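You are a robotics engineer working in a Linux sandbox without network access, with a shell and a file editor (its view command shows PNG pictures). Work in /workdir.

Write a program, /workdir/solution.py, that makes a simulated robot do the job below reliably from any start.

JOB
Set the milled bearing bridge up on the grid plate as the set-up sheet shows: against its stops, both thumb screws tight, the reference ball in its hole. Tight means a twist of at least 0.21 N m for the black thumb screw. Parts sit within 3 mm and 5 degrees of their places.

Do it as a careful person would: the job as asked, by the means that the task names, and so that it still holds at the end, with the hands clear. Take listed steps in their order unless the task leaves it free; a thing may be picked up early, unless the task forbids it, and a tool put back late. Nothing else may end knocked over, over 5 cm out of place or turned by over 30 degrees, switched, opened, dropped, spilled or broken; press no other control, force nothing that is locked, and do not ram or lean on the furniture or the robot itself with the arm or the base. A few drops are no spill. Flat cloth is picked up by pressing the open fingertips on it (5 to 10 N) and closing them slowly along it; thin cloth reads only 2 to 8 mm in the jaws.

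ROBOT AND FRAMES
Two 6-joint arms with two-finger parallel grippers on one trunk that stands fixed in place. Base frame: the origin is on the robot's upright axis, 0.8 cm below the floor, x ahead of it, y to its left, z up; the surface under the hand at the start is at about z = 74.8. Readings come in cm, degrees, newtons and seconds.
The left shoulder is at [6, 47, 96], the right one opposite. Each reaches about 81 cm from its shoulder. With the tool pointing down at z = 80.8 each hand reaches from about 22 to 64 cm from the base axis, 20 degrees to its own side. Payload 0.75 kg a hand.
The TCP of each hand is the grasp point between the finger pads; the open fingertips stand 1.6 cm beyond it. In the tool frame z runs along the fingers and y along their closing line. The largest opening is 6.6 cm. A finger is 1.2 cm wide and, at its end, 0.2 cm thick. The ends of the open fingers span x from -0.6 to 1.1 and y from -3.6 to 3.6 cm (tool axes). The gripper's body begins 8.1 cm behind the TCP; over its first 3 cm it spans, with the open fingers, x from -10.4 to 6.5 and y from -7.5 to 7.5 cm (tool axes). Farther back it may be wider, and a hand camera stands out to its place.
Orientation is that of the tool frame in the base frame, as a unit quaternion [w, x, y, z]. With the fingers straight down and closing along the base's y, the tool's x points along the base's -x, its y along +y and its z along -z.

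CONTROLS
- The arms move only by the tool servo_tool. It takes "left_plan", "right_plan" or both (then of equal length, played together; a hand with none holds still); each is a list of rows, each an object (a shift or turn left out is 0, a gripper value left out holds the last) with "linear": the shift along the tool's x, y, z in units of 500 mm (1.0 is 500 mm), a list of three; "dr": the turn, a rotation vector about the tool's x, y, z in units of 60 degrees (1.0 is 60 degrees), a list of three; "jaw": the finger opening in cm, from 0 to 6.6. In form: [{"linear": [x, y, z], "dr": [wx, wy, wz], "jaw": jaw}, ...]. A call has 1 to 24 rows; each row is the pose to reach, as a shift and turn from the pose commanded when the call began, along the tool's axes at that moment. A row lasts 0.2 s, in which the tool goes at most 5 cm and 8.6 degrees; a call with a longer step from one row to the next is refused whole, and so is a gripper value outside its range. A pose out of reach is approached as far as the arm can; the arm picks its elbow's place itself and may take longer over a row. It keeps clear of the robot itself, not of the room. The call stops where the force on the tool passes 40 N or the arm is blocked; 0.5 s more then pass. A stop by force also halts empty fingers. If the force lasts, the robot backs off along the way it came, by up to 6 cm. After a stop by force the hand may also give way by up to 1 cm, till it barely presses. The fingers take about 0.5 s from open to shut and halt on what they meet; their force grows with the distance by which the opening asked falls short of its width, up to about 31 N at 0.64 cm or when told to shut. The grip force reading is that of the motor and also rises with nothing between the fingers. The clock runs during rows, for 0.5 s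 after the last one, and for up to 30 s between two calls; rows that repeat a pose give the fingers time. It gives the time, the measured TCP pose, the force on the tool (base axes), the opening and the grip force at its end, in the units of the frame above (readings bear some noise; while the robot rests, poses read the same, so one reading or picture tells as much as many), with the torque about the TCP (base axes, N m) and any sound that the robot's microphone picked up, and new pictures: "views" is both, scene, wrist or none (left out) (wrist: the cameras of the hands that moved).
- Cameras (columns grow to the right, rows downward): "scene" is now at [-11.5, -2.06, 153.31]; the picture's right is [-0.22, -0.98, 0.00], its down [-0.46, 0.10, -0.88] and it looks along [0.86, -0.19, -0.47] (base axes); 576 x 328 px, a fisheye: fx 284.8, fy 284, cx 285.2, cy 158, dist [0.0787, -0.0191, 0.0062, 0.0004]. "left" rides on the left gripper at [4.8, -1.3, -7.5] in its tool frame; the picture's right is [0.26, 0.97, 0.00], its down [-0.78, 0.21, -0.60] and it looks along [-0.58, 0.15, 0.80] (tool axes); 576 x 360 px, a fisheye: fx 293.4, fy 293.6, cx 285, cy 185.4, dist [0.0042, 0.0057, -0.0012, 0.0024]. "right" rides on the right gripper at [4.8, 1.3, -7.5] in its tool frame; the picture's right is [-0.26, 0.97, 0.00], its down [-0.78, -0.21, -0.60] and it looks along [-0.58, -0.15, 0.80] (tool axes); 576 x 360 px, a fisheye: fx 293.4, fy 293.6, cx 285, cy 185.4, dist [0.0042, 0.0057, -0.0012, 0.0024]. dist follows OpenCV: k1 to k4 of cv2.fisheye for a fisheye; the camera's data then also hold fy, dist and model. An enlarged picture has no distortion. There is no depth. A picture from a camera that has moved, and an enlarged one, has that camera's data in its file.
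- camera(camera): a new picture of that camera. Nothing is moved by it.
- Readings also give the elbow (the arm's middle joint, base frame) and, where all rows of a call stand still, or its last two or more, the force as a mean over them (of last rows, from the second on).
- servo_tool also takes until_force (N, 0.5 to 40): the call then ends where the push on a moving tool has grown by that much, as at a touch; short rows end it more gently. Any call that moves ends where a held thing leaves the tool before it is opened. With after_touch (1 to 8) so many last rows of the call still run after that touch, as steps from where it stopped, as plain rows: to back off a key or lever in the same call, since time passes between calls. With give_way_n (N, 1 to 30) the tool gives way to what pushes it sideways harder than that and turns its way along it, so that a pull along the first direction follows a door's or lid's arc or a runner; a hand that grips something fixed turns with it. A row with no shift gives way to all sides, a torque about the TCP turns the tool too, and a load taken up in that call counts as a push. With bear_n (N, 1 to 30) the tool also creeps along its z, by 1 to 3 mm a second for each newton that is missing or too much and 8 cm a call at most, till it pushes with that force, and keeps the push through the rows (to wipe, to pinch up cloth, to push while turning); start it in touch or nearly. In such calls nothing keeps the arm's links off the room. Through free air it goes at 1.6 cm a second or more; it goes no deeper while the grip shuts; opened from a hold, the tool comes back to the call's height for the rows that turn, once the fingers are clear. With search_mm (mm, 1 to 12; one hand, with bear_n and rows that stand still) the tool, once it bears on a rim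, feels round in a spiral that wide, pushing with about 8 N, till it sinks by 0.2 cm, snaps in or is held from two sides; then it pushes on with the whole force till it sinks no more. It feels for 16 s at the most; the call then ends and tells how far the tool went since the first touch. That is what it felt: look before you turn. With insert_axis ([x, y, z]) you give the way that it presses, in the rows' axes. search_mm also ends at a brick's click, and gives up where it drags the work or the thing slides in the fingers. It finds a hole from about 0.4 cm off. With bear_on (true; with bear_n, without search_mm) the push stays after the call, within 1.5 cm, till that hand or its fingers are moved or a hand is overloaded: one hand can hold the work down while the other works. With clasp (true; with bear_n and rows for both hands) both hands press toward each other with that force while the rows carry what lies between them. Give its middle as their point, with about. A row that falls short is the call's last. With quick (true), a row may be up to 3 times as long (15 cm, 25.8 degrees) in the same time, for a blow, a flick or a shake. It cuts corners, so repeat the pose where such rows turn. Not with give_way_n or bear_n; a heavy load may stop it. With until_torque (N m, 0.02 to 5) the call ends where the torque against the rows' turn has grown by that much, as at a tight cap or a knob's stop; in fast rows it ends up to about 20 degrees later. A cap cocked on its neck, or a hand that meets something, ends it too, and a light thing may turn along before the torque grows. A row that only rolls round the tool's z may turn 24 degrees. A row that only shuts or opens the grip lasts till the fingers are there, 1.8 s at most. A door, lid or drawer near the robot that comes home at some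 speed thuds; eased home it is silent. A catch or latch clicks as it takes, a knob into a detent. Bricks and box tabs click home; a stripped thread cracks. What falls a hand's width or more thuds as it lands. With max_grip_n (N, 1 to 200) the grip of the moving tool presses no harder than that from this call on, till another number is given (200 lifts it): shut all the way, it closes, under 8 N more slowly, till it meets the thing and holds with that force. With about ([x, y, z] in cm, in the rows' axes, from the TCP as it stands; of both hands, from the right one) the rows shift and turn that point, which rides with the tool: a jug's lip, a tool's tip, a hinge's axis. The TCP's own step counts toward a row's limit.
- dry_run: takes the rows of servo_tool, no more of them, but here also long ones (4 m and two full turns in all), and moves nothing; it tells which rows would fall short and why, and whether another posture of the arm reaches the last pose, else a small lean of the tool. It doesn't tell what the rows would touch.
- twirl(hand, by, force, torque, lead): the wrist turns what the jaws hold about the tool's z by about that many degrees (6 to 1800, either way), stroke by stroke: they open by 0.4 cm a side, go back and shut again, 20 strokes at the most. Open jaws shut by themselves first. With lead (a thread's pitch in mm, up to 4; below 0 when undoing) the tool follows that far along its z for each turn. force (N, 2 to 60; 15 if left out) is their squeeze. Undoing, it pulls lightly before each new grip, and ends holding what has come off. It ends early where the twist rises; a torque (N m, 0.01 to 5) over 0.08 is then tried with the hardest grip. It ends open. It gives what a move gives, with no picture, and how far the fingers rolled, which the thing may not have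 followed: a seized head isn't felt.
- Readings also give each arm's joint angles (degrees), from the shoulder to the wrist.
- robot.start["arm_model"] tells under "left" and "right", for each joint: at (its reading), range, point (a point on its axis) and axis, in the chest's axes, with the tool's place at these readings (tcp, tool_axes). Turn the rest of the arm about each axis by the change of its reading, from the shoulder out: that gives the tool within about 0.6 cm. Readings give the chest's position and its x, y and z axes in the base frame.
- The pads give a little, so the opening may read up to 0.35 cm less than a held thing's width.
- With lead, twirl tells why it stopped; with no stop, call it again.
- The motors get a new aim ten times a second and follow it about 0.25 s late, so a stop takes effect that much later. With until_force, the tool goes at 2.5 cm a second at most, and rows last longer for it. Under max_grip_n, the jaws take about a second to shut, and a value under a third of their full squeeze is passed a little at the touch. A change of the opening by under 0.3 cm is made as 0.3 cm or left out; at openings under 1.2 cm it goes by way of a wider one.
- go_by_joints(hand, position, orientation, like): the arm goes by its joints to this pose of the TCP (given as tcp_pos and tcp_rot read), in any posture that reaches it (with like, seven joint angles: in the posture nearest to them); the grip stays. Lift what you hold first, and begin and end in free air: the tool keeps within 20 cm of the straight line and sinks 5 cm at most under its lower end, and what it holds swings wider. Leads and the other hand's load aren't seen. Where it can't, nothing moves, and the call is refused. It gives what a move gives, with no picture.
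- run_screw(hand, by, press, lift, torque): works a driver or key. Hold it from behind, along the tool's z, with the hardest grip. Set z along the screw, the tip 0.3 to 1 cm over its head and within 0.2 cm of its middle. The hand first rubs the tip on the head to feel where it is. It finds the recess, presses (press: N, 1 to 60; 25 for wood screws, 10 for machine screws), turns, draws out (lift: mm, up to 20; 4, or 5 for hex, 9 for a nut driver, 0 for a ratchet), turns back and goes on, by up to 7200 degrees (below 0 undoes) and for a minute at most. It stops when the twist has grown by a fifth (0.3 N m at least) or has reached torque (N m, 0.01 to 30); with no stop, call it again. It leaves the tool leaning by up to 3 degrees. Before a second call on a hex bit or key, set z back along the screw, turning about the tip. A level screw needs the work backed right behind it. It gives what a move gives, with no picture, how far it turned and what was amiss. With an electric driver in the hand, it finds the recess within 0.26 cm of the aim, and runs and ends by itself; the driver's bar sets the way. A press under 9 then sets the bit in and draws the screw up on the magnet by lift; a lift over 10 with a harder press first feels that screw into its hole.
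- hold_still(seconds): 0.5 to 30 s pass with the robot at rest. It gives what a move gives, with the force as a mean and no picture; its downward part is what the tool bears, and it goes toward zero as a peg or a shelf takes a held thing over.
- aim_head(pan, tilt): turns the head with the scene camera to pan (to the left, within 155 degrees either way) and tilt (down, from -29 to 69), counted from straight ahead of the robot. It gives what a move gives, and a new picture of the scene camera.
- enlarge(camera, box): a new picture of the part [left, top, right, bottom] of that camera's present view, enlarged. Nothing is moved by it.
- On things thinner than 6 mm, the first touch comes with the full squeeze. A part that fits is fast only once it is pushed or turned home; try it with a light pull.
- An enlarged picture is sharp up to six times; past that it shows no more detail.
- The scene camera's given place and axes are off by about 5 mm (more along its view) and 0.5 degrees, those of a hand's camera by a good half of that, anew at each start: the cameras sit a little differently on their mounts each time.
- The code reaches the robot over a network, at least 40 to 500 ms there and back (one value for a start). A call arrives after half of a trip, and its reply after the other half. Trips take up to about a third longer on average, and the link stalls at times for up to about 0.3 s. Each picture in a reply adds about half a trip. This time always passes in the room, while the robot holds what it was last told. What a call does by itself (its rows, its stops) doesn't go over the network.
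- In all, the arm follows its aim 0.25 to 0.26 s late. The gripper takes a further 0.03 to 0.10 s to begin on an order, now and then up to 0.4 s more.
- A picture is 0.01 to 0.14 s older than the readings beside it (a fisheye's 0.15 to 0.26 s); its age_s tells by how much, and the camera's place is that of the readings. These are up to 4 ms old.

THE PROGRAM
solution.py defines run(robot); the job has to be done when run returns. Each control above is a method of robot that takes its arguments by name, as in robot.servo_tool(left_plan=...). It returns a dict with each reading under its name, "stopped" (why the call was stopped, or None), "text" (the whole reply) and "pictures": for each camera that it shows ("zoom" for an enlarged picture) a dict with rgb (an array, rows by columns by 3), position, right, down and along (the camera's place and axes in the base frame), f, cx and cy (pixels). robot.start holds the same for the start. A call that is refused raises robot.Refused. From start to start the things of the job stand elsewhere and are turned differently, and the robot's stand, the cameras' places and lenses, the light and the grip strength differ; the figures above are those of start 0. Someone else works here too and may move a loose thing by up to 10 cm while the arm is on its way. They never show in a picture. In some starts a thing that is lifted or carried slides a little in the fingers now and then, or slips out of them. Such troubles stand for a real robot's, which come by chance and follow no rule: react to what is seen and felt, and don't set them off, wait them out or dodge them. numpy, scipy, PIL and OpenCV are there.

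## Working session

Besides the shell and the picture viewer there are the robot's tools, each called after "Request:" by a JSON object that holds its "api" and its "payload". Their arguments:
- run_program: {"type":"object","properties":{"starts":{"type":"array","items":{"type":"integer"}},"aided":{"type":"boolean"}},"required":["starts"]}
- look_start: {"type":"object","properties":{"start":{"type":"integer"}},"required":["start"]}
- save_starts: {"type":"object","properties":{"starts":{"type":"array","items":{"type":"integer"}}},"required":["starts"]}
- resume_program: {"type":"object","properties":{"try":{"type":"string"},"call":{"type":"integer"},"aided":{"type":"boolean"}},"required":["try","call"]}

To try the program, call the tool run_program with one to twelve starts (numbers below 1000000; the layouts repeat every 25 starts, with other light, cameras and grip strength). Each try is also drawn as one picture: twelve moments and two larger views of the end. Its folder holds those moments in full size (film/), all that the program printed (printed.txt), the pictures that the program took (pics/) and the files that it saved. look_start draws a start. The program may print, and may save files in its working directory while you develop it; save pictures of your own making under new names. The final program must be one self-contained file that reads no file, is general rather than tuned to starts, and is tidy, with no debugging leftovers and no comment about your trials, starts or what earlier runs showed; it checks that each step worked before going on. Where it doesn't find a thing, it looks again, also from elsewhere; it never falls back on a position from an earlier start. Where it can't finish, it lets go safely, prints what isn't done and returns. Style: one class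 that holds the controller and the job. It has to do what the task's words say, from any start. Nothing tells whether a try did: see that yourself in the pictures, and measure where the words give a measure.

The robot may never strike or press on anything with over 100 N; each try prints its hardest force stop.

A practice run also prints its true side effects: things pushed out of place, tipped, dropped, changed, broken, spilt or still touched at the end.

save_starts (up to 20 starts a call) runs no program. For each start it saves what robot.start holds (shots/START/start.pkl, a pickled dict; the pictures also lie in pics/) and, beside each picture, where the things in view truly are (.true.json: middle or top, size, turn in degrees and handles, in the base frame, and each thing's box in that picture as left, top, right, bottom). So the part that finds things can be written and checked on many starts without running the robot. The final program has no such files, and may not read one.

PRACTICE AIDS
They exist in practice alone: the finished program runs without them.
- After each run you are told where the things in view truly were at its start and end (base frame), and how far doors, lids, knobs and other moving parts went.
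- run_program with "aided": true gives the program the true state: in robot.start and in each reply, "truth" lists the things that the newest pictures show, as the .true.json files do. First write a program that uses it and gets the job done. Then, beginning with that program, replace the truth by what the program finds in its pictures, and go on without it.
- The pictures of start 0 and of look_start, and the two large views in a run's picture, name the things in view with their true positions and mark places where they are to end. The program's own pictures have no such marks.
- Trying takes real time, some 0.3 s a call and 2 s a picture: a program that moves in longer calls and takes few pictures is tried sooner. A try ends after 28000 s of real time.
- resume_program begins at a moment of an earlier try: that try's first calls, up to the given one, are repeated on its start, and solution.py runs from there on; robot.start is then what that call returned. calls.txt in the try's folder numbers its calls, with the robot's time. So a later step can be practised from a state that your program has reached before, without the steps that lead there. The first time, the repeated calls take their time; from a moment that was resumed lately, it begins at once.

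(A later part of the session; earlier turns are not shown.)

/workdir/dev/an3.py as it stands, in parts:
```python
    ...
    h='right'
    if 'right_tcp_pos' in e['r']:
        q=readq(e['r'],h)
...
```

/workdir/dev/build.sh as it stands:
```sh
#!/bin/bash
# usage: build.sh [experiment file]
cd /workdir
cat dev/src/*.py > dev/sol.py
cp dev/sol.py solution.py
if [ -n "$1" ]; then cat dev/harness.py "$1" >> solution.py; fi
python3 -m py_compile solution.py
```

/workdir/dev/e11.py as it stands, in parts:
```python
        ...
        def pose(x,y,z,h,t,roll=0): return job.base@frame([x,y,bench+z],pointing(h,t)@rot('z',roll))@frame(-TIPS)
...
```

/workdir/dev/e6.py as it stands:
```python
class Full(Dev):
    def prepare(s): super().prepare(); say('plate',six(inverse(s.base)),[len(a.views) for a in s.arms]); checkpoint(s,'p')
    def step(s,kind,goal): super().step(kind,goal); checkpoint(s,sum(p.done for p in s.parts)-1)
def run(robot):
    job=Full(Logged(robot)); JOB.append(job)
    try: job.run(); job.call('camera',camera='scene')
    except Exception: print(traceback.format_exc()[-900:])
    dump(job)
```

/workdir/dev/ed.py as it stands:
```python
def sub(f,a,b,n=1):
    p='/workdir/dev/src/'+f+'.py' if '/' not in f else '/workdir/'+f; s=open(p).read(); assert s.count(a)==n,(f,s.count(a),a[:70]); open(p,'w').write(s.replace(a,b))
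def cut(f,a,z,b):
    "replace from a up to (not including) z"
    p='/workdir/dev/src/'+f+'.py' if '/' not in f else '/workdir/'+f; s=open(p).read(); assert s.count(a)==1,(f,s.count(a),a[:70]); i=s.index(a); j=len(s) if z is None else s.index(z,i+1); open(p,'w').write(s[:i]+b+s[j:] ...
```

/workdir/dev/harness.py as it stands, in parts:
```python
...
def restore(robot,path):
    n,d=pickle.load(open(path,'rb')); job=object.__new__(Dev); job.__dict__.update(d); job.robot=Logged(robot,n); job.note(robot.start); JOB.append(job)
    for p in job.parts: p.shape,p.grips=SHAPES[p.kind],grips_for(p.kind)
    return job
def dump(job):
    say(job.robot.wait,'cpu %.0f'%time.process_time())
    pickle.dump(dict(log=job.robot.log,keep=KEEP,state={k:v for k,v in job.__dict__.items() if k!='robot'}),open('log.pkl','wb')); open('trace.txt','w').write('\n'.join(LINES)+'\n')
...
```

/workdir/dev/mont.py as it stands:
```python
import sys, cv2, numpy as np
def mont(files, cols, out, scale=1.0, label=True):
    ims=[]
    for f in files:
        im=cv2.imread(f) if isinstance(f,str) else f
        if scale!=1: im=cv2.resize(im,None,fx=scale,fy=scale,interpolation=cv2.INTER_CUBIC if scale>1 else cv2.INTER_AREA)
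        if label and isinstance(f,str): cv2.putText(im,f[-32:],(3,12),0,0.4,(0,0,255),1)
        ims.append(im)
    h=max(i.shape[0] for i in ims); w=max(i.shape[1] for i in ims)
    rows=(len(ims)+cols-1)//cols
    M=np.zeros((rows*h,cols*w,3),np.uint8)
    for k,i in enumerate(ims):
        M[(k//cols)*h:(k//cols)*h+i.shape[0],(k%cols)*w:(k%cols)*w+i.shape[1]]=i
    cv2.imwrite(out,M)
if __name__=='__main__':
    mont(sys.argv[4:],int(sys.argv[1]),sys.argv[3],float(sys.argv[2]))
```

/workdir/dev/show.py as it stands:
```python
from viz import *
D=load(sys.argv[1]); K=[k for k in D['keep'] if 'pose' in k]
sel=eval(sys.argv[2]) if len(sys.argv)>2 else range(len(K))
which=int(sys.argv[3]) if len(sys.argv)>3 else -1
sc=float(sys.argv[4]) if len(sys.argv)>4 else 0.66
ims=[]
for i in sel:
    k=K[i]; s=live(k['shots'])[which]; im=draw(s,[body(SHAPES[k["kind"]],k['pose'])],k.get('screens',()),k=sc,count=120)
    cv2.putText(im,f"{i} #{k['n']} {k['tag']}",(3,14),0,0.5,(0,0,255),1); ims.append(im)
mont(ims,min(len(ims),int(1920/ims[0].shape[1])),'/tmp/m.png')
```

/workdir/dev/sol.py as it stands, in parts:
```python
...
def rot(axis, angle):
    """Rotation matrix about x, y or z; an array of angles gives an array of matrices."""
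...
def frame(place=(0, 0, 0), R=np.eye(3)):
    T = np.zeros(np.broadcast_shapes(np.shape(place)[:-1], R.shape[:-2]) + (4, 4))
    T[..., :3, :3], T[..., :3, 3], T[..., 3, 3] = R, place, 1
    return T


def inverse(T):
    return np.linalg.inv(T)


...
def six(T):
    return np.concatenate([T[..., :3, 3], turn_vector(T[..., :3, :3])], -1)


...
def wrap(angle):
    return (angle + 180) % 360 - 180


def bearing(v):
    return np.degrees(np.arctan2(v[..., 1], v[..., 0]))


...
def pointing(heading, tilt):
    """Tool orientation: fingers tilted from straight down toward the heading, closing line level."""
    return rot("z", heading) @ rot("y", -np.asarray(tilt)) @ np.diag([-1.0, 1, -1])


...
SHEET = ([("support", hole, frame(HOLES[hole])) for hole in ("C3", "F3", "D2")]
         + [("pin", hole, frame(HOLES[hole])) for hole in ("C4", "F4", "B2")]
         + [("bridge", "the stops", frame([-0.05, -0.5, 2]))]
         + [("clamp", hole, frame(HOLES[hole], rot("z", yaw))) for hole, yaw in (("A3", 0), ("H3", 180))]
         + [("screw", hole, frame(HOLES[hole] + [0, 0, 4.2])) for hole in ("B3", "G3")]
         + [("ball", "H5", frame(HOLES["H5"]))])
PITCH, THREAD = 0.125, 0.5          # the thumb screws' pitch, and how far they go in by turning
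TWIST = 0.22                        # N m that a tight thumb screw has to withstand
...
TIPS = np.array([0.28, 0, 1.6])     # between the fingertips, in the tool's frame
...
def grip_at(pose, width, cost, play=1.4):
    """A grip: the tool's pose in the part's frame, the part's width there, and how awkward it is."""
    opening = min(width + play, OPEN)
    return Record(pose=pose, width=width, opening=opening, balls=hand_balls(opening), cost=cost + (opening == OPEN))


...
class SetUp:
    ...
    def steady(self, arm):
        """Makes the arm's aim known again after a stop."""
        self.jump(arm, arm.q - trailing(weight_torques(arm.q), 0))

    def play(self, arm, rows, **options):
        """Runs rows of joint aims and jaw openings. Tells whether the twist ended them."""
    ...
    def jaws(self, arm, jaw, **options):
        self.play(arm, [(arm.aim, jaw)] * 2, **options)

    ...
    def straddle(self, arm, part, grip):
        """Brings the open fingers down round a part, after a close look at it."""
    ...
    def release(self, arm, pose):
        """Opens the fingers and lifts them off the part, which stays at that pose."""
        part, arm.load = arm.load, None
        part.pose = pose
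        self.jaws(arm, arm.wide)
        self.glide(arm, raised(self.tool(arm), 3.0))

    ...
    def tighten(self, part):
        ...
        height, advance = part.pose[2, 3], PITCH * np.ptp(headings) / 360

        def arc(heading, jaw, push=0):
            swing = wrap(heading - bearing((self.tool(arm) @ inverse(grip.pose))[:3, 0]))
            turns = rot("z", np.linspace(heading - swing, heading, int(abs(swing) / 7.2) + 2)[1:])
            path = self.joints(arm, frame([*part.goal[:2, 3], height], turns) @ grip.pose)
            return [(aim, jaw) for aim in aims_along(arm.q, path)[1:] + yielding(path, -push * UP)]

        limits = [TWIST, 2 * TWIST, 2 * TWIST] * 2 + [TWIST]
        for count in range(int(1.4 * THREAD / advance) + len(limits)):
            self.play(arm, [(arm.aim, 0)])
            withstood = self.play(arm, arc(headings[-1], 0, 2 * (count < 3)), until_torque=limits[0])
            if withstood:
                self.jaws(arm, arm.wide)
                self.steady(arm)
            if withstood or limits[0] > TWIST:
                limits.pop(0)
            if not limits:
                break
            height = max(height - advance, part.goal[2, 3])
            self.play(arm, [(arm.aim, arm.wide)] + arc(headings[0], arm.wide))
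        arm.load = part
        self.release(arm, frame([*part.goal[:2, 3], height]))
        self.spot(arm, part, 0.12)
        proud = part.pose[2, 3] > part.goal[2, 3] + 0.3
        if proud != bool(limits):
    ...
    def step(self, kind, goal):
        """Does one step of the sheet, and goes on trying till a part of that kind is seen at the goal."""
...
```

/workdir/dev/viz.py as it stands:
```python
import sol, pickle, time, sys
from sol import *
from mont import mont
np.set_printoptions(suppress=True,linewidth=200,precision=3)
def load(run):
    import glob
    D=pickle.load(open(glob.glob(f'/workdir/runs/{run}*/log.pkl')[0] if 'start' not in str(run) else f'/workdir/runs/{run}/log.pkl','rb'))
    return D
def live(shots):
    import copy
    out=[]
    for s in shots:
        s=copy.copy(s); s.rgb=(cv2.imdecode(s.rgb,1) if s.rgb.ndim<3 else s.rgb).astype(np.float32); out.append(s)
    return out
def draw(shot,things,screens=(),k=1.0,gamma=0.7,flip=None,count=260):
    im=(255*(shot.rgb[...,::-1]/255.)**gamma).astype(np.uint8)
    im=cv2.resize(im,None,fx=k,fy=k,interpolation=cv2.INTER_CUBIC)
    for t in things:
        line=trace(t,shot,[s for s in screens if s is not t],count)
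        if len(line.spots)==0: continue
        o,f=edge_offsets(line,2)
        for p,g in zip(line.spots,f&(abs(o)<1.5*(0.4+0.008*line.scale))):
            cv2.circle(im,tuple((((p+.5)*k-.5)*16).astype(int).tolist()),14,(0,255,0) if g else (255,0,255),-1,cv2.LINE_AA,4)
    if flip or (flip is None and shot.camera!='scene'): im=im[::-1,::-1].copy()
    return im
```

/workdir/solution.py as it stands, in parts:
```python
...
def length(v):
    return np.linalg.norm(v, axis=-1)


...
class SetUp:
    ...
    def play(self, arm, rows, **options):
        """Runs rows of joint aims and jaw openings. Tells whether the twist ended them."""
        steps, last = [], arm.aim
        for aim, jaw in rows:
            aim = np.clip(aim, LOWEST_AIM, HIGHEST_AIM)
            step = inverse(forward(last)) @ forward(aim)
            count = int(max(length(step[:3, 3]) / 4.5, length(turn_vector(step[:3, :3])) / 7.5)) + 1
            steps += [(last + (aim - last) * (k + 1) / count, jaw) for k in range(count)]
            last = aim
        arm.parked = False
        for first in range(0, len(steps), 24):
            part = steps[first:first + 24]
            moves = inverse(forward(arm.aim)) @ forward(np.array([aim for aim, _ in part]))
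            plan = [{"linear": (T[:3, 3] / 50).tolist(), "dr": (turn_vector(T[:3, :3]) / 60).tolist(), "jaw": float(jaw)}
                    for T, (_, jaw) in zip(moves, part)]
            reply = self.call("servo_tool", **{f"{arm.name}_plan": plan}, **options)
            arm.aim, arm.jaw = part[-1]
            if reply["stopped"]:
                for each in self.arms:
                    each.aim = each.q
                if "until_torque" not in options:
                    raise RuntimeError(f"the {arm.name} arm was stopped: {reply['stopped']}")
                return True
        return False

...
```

```bash
cd /workdir; python3 - <<'EOF'
import sys; sys.path.insert(0,'dev')
from viz import *
D=load('029_start11')
L=[e for e in D['log'] if 'until_torque' in e['kw']]
print([t for t in L[25]['r']['truth'] if 'screw' in t['name']][:1]); print(L[25]['r']['text'][:900])
y=[min((t for t in e['r']['truth'] if 'screw' in t['name']),key=lambda t:length(np.subtract(t['centre'],e['r']['right_tcp_pos'])))['yaw'] for e in L]
y=np.unwrap(y,period=360); print((y[20]-y[[21,22,23,25,30,40,50,70,100,150,200,300,400,500]]).round())
tz=np.array([e['r']['right_ft_torque'][2] for e in L]); print(np.percentile(tz[21:],[0,10,50,90,100]),np.percentile(tz[:20],[0,10,50,90,100]))
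D=load('029_start209'); L=[e for e in D['log'] if 'until_torque' in e['kw'] and e['r']['stopped']]; print(L[0]['r']['stopped'])
EOF
grep -l twirl runs/*/solution.py | head -3; grep -h -i "twirl\|twist" runs/00*/printed.txt runs/01*/printed.txt runs/0[01]*/trace.txt 2>/dev/null | cut -c1-260 | sort | uniq | head
```

```text
[{'name': 'black thumb screw', 'centre': [9.1, -100.7, 78.4], 'size': [2.8, 2.8, 6.9], 'yaw': -134.0, 'tilt': 0, 'foot_top_z': [74.9, 81.8]}]
time_s: 987.7
left_tcp_pos: [-25.75, 92.3, 96.62]
left_tcp_rot: [-0.035, 0.884, -0.46, -0.068]
left_wrist_force: [5.3, -6.4, -1.5]
left_ft_torque: [0.04, 0.0, -0.03]
left_finger_gap: 6.61
left_finger_force: 0.1
left_joint angles: [-125.0, 35.6, 0.0, 55.5, -0.1, 80.2, 0.0]
left_elbow: [-6.8, 65.32, 116.89]
right_tcp_pos: [38.85, -69.74, 82.85]
right_tcp_rot: [0.119, 0.639, 0.75, -0.121]
right_wrist_force: [-9.1, 4.1, 3.2]
right_ft_torque: [0.04, -0.36, 0.25]
right_finger_gap: 2.7
right_finger_force: 21.4
right_joint angles: [-26.4, 17.7, 0.0, 116.9, -27.6, 38.5, 75.2]
right_elbow: [19.3, -53.59, 122.79]
right joints allow a turn about the tool's z of: [100.0, -250.0]
chest position: [0.02, 0.01, 96.0]
chest axes: [[1.0, 0.0, 0.0], [0.0, 1.0, 0.0], [0.0, 0.0, 1.0]]
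head pan, tilt: [-45.1, 48.0]
[ 4.  7. 10. 14. 21. 27. 33. 38. 41. 44. 46. 48. 50. 51.]
[0.04 0.14 0.21 0.34 0.47] [0.    0.019 0.04  0.115 0.18 ]
stopped in row 3 (right hand): the torque grew by the amount asked; the commanded pose is now the measured one
```

```bash
cd /workdir; grep -h "CHECKPOINT 8" runs/029_start215/trace.txt runs/029_start11/trace.txt; cat > dev/e12.py <<'EOF'
class Law(Dev):
    def tighten(s,part):
        if s.usual:
            try: super().tighten(part)
            except RuntimeError as e: print(e)
        arm=s.arms[1]; grip=grip_at(frame((0,0,1.6),pointing(0,0))@frame([0.28,0,0.9]-TIPS),2.8,0)
        h0=bearing(part.goal[:3,3]-arm.root[:3,3])+75; part.pose=frame(part.pose[:3,3],rot('z',h0-75*s.usual)); s.straddle(arm,part,grip)
        def yaw(): return min((t for t in s.robot.last['truth'] if 'screw' in t['name']),key=lambda t:length(t['centre']-arm.told[:3,3]))['yaw']
        def roll(d,jaw,n=1): s.play(arm,[(arm.aim+[0,0,0,0,0,d],jaw)]*n)
        def fine(d,n):
            s.jaws(arm,0); y=yaw(); out=[]
            for k in range(n): roll(d,0); out.append('%d:%d'%(wrap(y-yaw()),round(100*arm.wrench[5])))
            print(*out); s.jaws(arm,4.2); roll(-d*n,4.2)
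        if s.usual: fine(-4,18); fine(4,28); fine(4,10)
        else:
            for k in range(11):
                s.jaws(arm,0); y=yaw(); out=[]
                if k<8: roll(150,0); out=[wrap(y-yaw()),arm.wrench[5]]
                else:
                    for i in range(30): roll(5,0); out.append('%d:%d'%(wrap(y-yaw()),round(100*arm.wrench[5])))
                print(*out); s.jaws(arm,4.2); roll(-150,4.2)
        arm.load=part; s.release(arm,part.goal); return True
def run(robot):
    job=restore(robot,'/workdir/runs/%s/cp_8.pkl'%RUN); job.__class__=Law
    try:
        for k in (9,10): job.usual=k==10; job.step(SHEET[k][0],SHEET[k][2])
    except Exception: print(traceback.format_exc()[-900:])
    dump(job)
RUN='029_start215'
EOF
bash dev/build.sh dev/e12.py
```

```text
CHECKPOINT 8 call 523 t 1150.4
CHECKPOINT 8 call 231 t 474.9
```

Request:
{"api": "resume_program", "payload": {"try": "029_start215", "call": 523, "aided": true}}

```text
start 215: the program ran to its end; ended at 1723 s after 341 calls; force stops 0; side effects: none; picture: runs/030_start215/film.png
truly, at the start (base frame, cm): blue support middle [58.8, 10.4, 75.3], turned -103.0 degrees; red stop pin middle [57.9, 6.3, 76.2], turned -103.0 degrees; blue support middle [56.9, 2.2, 75.3], turned -103.0 degrees; red stop pin middle [63.5, 9.3, 76.2], turned -103.0 degrees; blue support middle [62.5, 5.2, 75.3], turned -103.0 degrees; red stop pin middle [61.6, 1.1, 76.2], turned -103.0 degrees; reference ball middle [60.7, -2.9, 77.3], turned -103.0 degrees; milled bearing bridge middle [33.7, -34.0, 74.6], turned -129.0 degrees; yellow clamp middle [49.7, -46.5, 76.4], turned -103.0 degrees; yellow clamp middle [55.0, -47.6, 76.4], turned -103.0 degrees; black thumb screw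 middle [47.2, -57.5, 77.2], turned -103.0 degrees; black thumb screw middle [52.5, -58.7, 77.2], turned -103.0 degrees; leaflet middle [71.2, -52.5, 86.3], turned -97.0 degrees
truly, at the end (base frame, cm): blue support middle [53.7, -27.7, 75.5], turned -63.0 degrees; red stop pin middle [58.6, -19.6, 76.5], turned -81.0 degrees; blue support middle [55.6, -18.9, 75.5], turned -56.0 degrees; red stop pin middle [56.7, -28.4, 76.5], turned 145.0 degrees; blue support middle [52.0, -21.2, 75.5], turned 168.0 degrees; red stop pin middle [53.4, -15.3, 76.5], turned -120.0 degrees; reference ball middle [60.7, -2.9, 77.3], turned -103.0 degrees; milled bearing bridge middle [54.2, -23.2, 78.6], turned -103.0 degrees; yellow clamp middle [56.5, -15.3, 76.6], turned -101.0 degrees; yellow clamp middle [52.9, -31.3, 76.6], turned 76.0 degrees; black thumb screw middle [56.3, -16.0, 78.0], turned -112.0 degrees; black thumb screw middle [53.0, -30.6, 78.0], turned -107.0 degrees; leaflet middle [71.2, -52.5, 86.3], turned -97.0 degrees; set-up sheet middle [85.2, -5.3, 86.3], turned -101.0 degrees
149.0 0.05
151.0 0.09
150.0 0.05
149.0 0.08
150.0 0.08
149.0 0.01
147.0 0.08
150.0 0.04
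4:9 9:11 14:6 19:13 24:9 29:1 34:3 39:3 44:7 49:4 54:3 59:3 64:3 69:6 75:8 80:2 85:2 90:2 95:6 100:3 105:9 110:7 115:4 120:3 125:8 130:5 135:2 140:6 145:6 150:3
5:7 10:-5 14:4 19:5 24:7 29:7 34:9 39:9 43:5 48:5 53:7 58:5 63:9 68:8 73:5 78:5 82:8 87:11 92:16 96:17 99:22 102:26 106:32 109:37 113:37 115:35 116:26 116:20 117:26 117:35
0:25 0:24 1:36 2:43 3:38 4:32 4:19 4:29 5:39 6:30 7:28 7:17 7:35 8:44 9:32 9:31 10:14 10:27 10:43 11:40 12:16 12:18 12:31 12:38 13:38 14:24 14:19 14:28 15:48 16:40
0:-31 -2:-32 -3:-47 -5:-48 -8:-37 -10:-44 -12:-42 -14:-33 -17:-38 -19:-32 -21:-25 -23:-28 -26:-24 -30:-18 -34:-20 -39:-22 -43:-13 -47:-11
3:9 7:11 11:16 15:23 18:31 22:29 25:40 29:47 31:44 33:34 34:33 35:24 35:33 36:42 38:50 39:51 40:40 41:42 42:24 42:31 43:35 44:45 45:45 47:44 47:34 48:18 48:29 48:34
1:45 2:39 2:44 3:36 3:22 3:41 3:41 4:45 5:36 5:37
```

```bash
cd /workdir; cat > /tmp/p.py <<'EOF'
import sys; sys.path.insert(0,'dev')
from ed import *
cut('70_job',"        limits = [TWIST, 2 * TWIST","            if not limits:",'''        limits, twists = [TWIST, 2 * TWIST, 2 * TWIST] * 2 + [TWIST], []
        for count in range(int(1.6 * THREAD / advance) + len(limits)):
            self.play(arm, [(arm.aim, 0)])
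            stopped = self.play(arm, arc(headings[-1], 0, 2 * (count < 3)), until_torque=limits[0])
            twists.append(arm.wrench[5])
            if stopped:
                self.jaws(arm, arm.wide)
                self.steady(arm)
            friction = min(np.median(twists), 0.12)
            if stopped or twists[-1] - friction > TWIST or limits[0] > TWIST:
                limits.pop(0)
''')
EOF
python3 /tmp/p.py; bash dev/build.sh dev/e6.py
for x in "029_start203 #457" "029_start203 #673" "029_start213 #507" "028_start201 #252" "028_start202 #283" "028_start204 #454"; do set -- $x; echo "== $1"; grep -B6 "^$2 TROUBLE" runs/$1/trace.txt | sed 's/  */ /g' | cut -c1-170; done
```

```text
== 029_start203
#453 TURN right [147.12 77.12] tilt 30
 fit[59] spot screw pose [-7.58 0.09 4.67] d [-0.04 0.07 -0.03] [-0.4 -0. -0.2] merit 0.65
 fit[60] spot screw pose [-7.57 0.04 4.69] d [-0.02 -0.02 -0. ] [-2. -0.3 2.1] merit 0.65
 fit[61] spot screw pose [-7.57 0.06 4.68] d [ 0.01 -0.05 0.01] [-1. -0.3 -0.4] merit 0.68
 #456 settle [0.06 0.03 0. ] turn [-0.1 -0. 0.2] q [ 30. 58. 39. 22. 61. -48.] gap 4.15 F [-4. 17. -1.]
 #457 sink [0. 0.07 0.51] gap 4.15 F [1. 0. 1.]
#457 TROUBLE RuntimeError: the right hand did not get down
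== 029_start203
#666 TAKE ball right tilt 52 width 2.4 cost 2.0 [-21.2 1.5 -0.3 0. 0. -0.7]
 fit[74] spot ball pose [-21.29 1.6 -0.19] d [-0.07 0.11 0.12] [0.1 0.1 0.3] merit 0.86
 #670 settle [-0.18 0.09 0.15] turn [ 0.4 0.2 -0.1] q [46. 62. 45. -5. 20. 6.] gap 3.84 F [ 5. -6. -1.]
 #671 sink [-0.09 0.13 0.28] gap 3.84 F [-3. 4. -1.]
 #672 jaws 0 [0. 0.01 0. ] gap 2.17 F [-2. 4. 0.]
 !!#673 servo_tool stopped in row 9 (right hand): the held thing left the tool; the comma []
#673 TROUBLE RuntimeError: the right arm was stopped: stopped in row 9 (right hand): the held thing left the tool; the commanded pose is now the measured one
== 029_start213
 #502 sink [ 0.14 -0.05 0.05] gap 2.67 F [ 4. -9. -3.]
 #504 sink [0.14 0. 0.1 ] gap 2.67 F [ 5. -11. -1.]
 #505 jaws 4.2 [0.1 0.07 0.07] gap 4.17 F [ 5. -9. -1.]
 fit[59] spot screw pose [ 7.41 -0.11 4.58] d [-0.07 -0.1 -0.12] [ 0.4 -1. 0. ] merit 0.34
 fit[60] spot screw pose [ 7.27 -0.36 4.72] d [-0.15 -0.33 0.02] [ 1.2 -3.9 0.2] merit 0.32
 fit[61] spot screw pose [ 7.25 -0.16 4.65] d [-0.13 -0.04 0.06] [ 0.7 -1.4 0.5] merit 0.34
#507 TROUBLE RuntimeError: the screw is not where it was expected
== 028_start201
 #242 jaws 3.4 [0. 0. 0.] gap 3.36 F [ 7. -8. -1.]
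 fit[30] spot clamp pose [-7.42 -6.01 0.07] d [ 0.15 -0.04 -0.04] [ 1. 2.8 -0.2] merit 0.82
#244 TAKE clamp left tilt 38 width 2.0 cost 1.1 [ -7.4 -6. 0.1 0.6 2.9 -15.2]
 fit[31] spot clamp pose [-7.53 -6.02 0. ] d [-0.09 -0.01 -0.11] [0.2 0.9 0.2] merit 0.81
 #251 settle [0.19 0.07 0.17] turn [ 0.5 -0.2 0.1] q [-36. 54. 53. -37. 61. 80.] gap 3.38 F [-7. -8. -3.]
 #252 sink [0.18 0.05 0.55] gap 3.38 F [-14. -15. 1.]
#252 TROUBLE RuntimeError: the left hand did not get down
== 028_start202
#272 TAKE clamp right tilt 30 width 6.3 cost 1.8 [21.4 5.7 -0.3 0. 0. -0.4]
 fit[34] spot clamp pose [21.44 5.73 -0.21] d [ 0.03 -0.03 0.08] [0.9 0.2 0.4] merit 0.80
 #280 settle [-0.02 0.13 -0.06] [-0.03 0.01 0.06] turn [ 0.1 -0.1 0. ] q [ 20. 49. 65. -10. 40. 20.] gap 6.55 F [-1. 6. -2.]
 #281 sink [0.04 0.04 0.03] gap 6.55 F [ 1. -1. -2.]
 #282 jaws 0 [-0.01 0.04 0.03] gap 6.19 F [-2. 12. -0.]
 !!#283 servo_tool stopped in row 8 (right hand): the held thing left the tool; the comma []
#283 TROUBLE RuntimeError: the right arm was stopped: stopped in row 8 (right hand): the held thing left the tool; the commanded pose is now the measured one
== 028_start204
 #447 jaws 4.2 [0.05 0.1 0.06] gap 4.19 F [ 1. -2. 0.]
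 fit[50] spot screw pose [7.48 0.11 4.65] d [-0.01 0.08 -0.05] [-1.1 -0.3 -0.6] merit 0.75
#449 TURN right [152.21 82.21] tilt 30
 fit[51] spot screw pose [7.44 0.02 4.71] d [-0.05 -0.09 0.06] [-0.1 0.2 0.6] merit 0.70
 #453 settle [ 0.32 -0. -0.84] [0.09 0.26 0.72] turn [0.1 0.5 0.1] q [ 28. 56. 45. 25. 57. -52.] gap 4.19 F [-6. 18. -1.]
 #454 sink [0.11 0.14 0.53] gap 4.19 F [ 1. -5. -0.]
#454 TROUBLE RuntimeError: the right hand did not get down
```

```bash
cd /workdir; for f in runs/02[589]_start*/trace.txt; do awk '/TAKE ball/{t=$6; on=1} on&&/jaws 0 /{for(i=1;i<=NF;i++) if($i=="gap") printf "%s:%s ",t,$(i+1); on=0}' $f; done; echo; grep -h "spot screw" runs/02[589]_start2??/trace.txt | awk '{print $NF}' | sort -n | head -20 | tr '\n' ' '; python3 dev/show.py 029_start213 "[59]" -1 1.5
```

```text
30:2.18 38:2.3 18:2.27 38:2.24 52:2.34 30:2.15 45:2.15 45:2.16 38:2.16 30:2.3 45:2.34 18:2.16 38:2.23 30:2.16 38:2.27 30:2.15 38:2.17 30:2.17 38:2.31 30:2.19 38:2.17 45:2.26 38:2.12 52:2.17 45:2.33 30:2.19 38:2.24 30:2.28 30:2.33 30:2.13 38:2.27 30:2.28 30:2.21 30:2.28 45:2.18 30:2.31 38:2.19 30:2.24 38:2.12 38:2.18 
0.32 0.34 0.34 0.51 0.53 0.54 0.62 0.62 0.63 0.63 0.63 0.63 0.63 0.63 0.63 0.63 0.64 0.64 0.64 0.64 
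```

View /tmp/m.png

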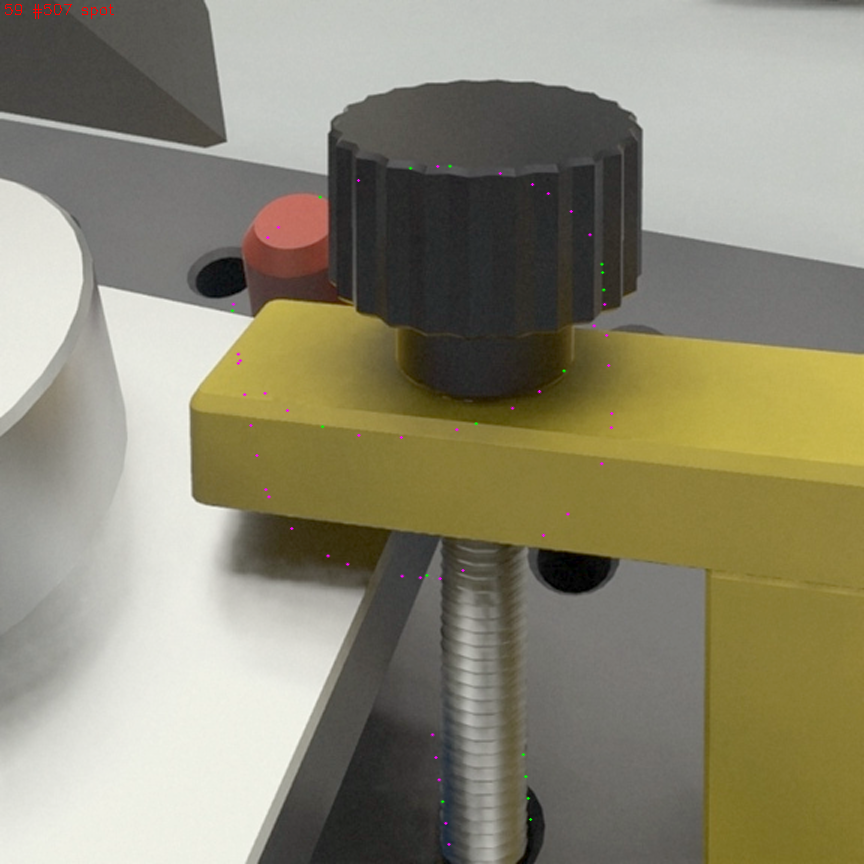

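```bash
cd /workdir; python3 - <<'EOF'
import sys,glob; sys.path.insert(0,'dev')
from viz import *
D=load('029_start213')
for e in D['log'][503:509]: print(e['n'],e['name'],e['r'].get('time_s'),e['r'].get('right_tcp_pos'),list(e['r'].keys())[:6] if e['name']!='servo_tool' else '')
k=D['keep'][59]; a=D['state']['arms'][1]; print(k['shots'][0].given[:3,3])
M=[]
for f in sorted(glob.glob('runs/02[89]_start*/log.pkl')):
    D=pickle.load(open(f,'rb')); A={a.name:a for a in D['state']['arms']}; seen=set()
    for k in D['keep']:
        s=k['shots'][0]
        if s.camera=='scene' or k['n'] in seen: continue
        seen.add(k['n'])
        r=next(e['r'] for e in D['log'][k['n']-1::-1] if e['name'] in ('servo_tool','go_by_joints'))
        w,*xyz=r[s.camera+'_tcp_rot']; T=frame(r[s.camera+'_tcp_pos'],Rotation.from_quat([*xyz,w]).as_matrix())@A[s.camera].told_mount
        M.append(length(T[:3,3]-s.given[:3,3]))
M=np.array(M); print(len(M),np.percentile(M,[50,75,90,95,98,99,100]))
print([e['r']['text'] for e in D['log'] if e['name']=='camera'][0][:300])
EOF
```

```text
504 servo_tool 1238.5 [57.76, -9.42, 83.17] 
505 servo_tool 1240.0 [57.84, -9.51, 83.24] 
506 servo_tool 1242.7 [57.96, -9.83, 86.23] 
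507 enlarge None None ['stopped', 'text', '3.27 times; it has an f, cx and cy of its own', 'truth']
508 servo_tool 1244.7 [57.96, -9.83, 86.23] 
509 servo_tool 1246.9 [58.09, -10.07, 89.85] 
[ 50.61 -13.23  90.03]
1191 [0.038 0.052 0.064 0.078 0.098 0.13  0.181]
taken
```

```bash
cd /workdir; python3 - <<'EOF'
import sys,glob; sys.path.insert(0,'dev')
from viz import *
D=load('029_start213'); B=D['state']['base']; last=0
for i,k in enumerate(D['keep']):
    s=k['shots'][0]
    if 480<k['n']<540 and s.camera!='scene' and k['n']!=last: last=k['n']; print(i,k['n'],k['tag'],six(inverse(B@s.given)@s.pose).round(2),s.pose[:3,3].round(1),s.focal,s.centre,s.rgb.shape)
print([e['r']['right_joint angles'] for e in D['log'][503:506]]); print(D['log'][506]['kw'],D['log'][506]['r']['text'])
EOF
cat runs/029_start213/pics/509_zoom.json 2>/dev/null | head -c 600; ls runs/029_start213/pics | grep "^5[01]"; grep -A12 "^#507 TROUBLE" runs/029_start213/trace.txt | sed 's/  */ /g' | cut -c1-150
```

```text
53 482 spot [-0.1  -0.25 -0.42 -1.02 -0.97  0.28] [-7.9 -7.6 14. ] [962.1 962.1] [222.9 725.8] (112436,)
54 488 spot [-0.12 -0.36 -0.52  1.31  1.56 -1.29] [35.6 -2.4 13.4] [939. 939.] [295.8 702.5] (82704,)
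57 496 hand [-0.13 -0.28 -0.54  1.2   1.28 -1.47] [ 13.2 -11.6  17.4] [875.3 875.3] [280.5 557.8] (97603,)
58 497 hand [-0.13 -0.28 -0.54  1.2   1.28 -1.47] [ 13.2 -11.6  17.4] [1011.2 1011.2] [308.8 754.7] (90847,)
59 507 spot [-0.16 -0.27 -0.57  1.16  1.22 -1.49] [11.  -7.8 14.5] [960.7 960.7] [241.2 722.1] (89319,)
67 516 confirm [-0.16 -0.29 -0.55  1.18  1.14 -1.55] [ 11.7 -11.   17.3] [874.1 874.1] [293.1 433.7] (91098,)
68 518 spot [-0.2  -0.34 -0.59  1.08  1.01 -1.64] [ 8.9 -5.7 15.5] [837.7 837.7] [374.8 642.8] (89140,)
69 526 hand [ 0.25 -0.22 -0.22  0.45  3.08 -0.24] [18.8 -8.1 15.3] [748.7 748.7] [297.8 566.3] (111858,)
70 527 hand [ 0.25 -0.22 -0.22  0.45  3.08 -0.24] [18.8 -8.1 15.3] [1010.4 1010.4] [423.5 769.5] (103377,)
73 536 spot [ 0.32 -0.26 -0.19  0.23  3.21 -0.14] [15.  -5.8 11. ] [785.6 785.6] [351.5 603.5] (109793,)
74 538 spot [ 0.13 -0.26 -0.37  1.04  2.47 -0.65] [14.5 -4.8 14.3] [908.6 908.6] [334.3 685.8] (93778,)
[[36.8, 47.1, 0.0, 66.0, -4.7, 35.8, 3.2], [36.7, 47.1, 0.0, 65.9, -4.7, 36.0, 3.0], [36.6, 44.5, 0.0, 64.8, -4.9, 39.8, 2.4]]
{'camera': 'right', 'box': [226, 0, 367, 141]} 3.27 times; it has an f, cx and cy of its own
#507 TROUBLE RuntimeError: the screw is not where it was expected
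 #508 jaws 4.2 [0. 0. 0.] gap 4.17 F [ 3. -6. -2.]
 fit[62] find screw pose [7.49 2.16 3.68] d [ 0.01 -0.26 -0.26] [-11.1 2.1 -0.3] merit 0.86
 fit[63] find screw pose [-7.69 -3.85 7.77] d [-0.14 -0.07 -0.13] [-4.7 -1.2 -0.6] merit 0.55
 fit[64] find screw pose [8.09 4.58 1.39] d [-0.01 -0.02 0.03] [ 5.8 -0.8 1.2] merit 0.60
 fit[65] find screw pose [6.93 6.34 1.3 ] d [0.03 0.08 0.05] [ 0.2 -0.9 -2.4] merit 0.44
 fit[66] find screw pose [7.55 2.41 3.83] d [ 0.04 -0.18 -0.2 ] [-3.5 1.6 0.3] merit 0.63
 #513 found scene screw 3s [ 7.5 2.2 3.7 -19.8 -2.9 0.3] [ 8.1 4.6 1.4 -51.5 60.2 69.1] [ 7.5 2.4 3.8 15.5 -9.3 0.3]
 fit[67] confirm screw pose [7.21 1.38 4.52] d [-0.28 -0.78 0.84] [-0.2 0.2 0.2] merit 0.84
#516 TAKE screw right tilt 45 width 2.8 cost 1.5 [ 7.2 1.4 4.5 -20. -2.8 0.5]
 fit[68] spot screw pose [7.21 1.44 4.47] d [-0. 0.06 -0.05] [-0.1 0.2 0.6] merit 0.77
 #519 settle [-0.05 0.02 -0.12] turn [ 0. 0. -0.1] q [35. 53. 48. 1. 51. 10.] gap 4.17 F [ 3. -7. -3.]
 #520 sink [ 0.07 -0.01 -0.03] gap 4.17 F [-1. 0. -2.]
```

```bash
cd /workdir; bash dev/build.sh; awk 'length>125{print FILENAME": "FNR": "$0}' solution.py; python3 - <<'EOF'
import ast,re,collections
s=open('solution.py').read(); t=ast.parse(s)
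names=[n.name for n in ast.walk(t) if isinstance(n,ast.FunctionDef)]+[x.id for n in t.body if isinstance(n,ast.Assign) for y in n.targets for x in ast.walk(y) if isinstance(x,ast.Name)]
print([n for n in names if len(re.findall(r'\b%s\b'%n,s))<2])
EOF
```

```text
solution.py: 609:         J = np.concatenate([np.c_[(line.slopes * line.normals).sum(2).T, 0.006 * line.scale * line.outward] for line in lines])
solution.py: 841:         self.drive(arm, np.vstack([self.line(arm, here, A, pace=1.2), sweep(start, end), self.line(arm, B, T, pace=1.2)]), jaw)
solution.py: 1222:         cost, *choice = min(choices, key=lambda entry: entry[0] + abs(entry[3].mean() - bearing(-entry[1].root[:3, 3])) / 500)
['__init__']
```

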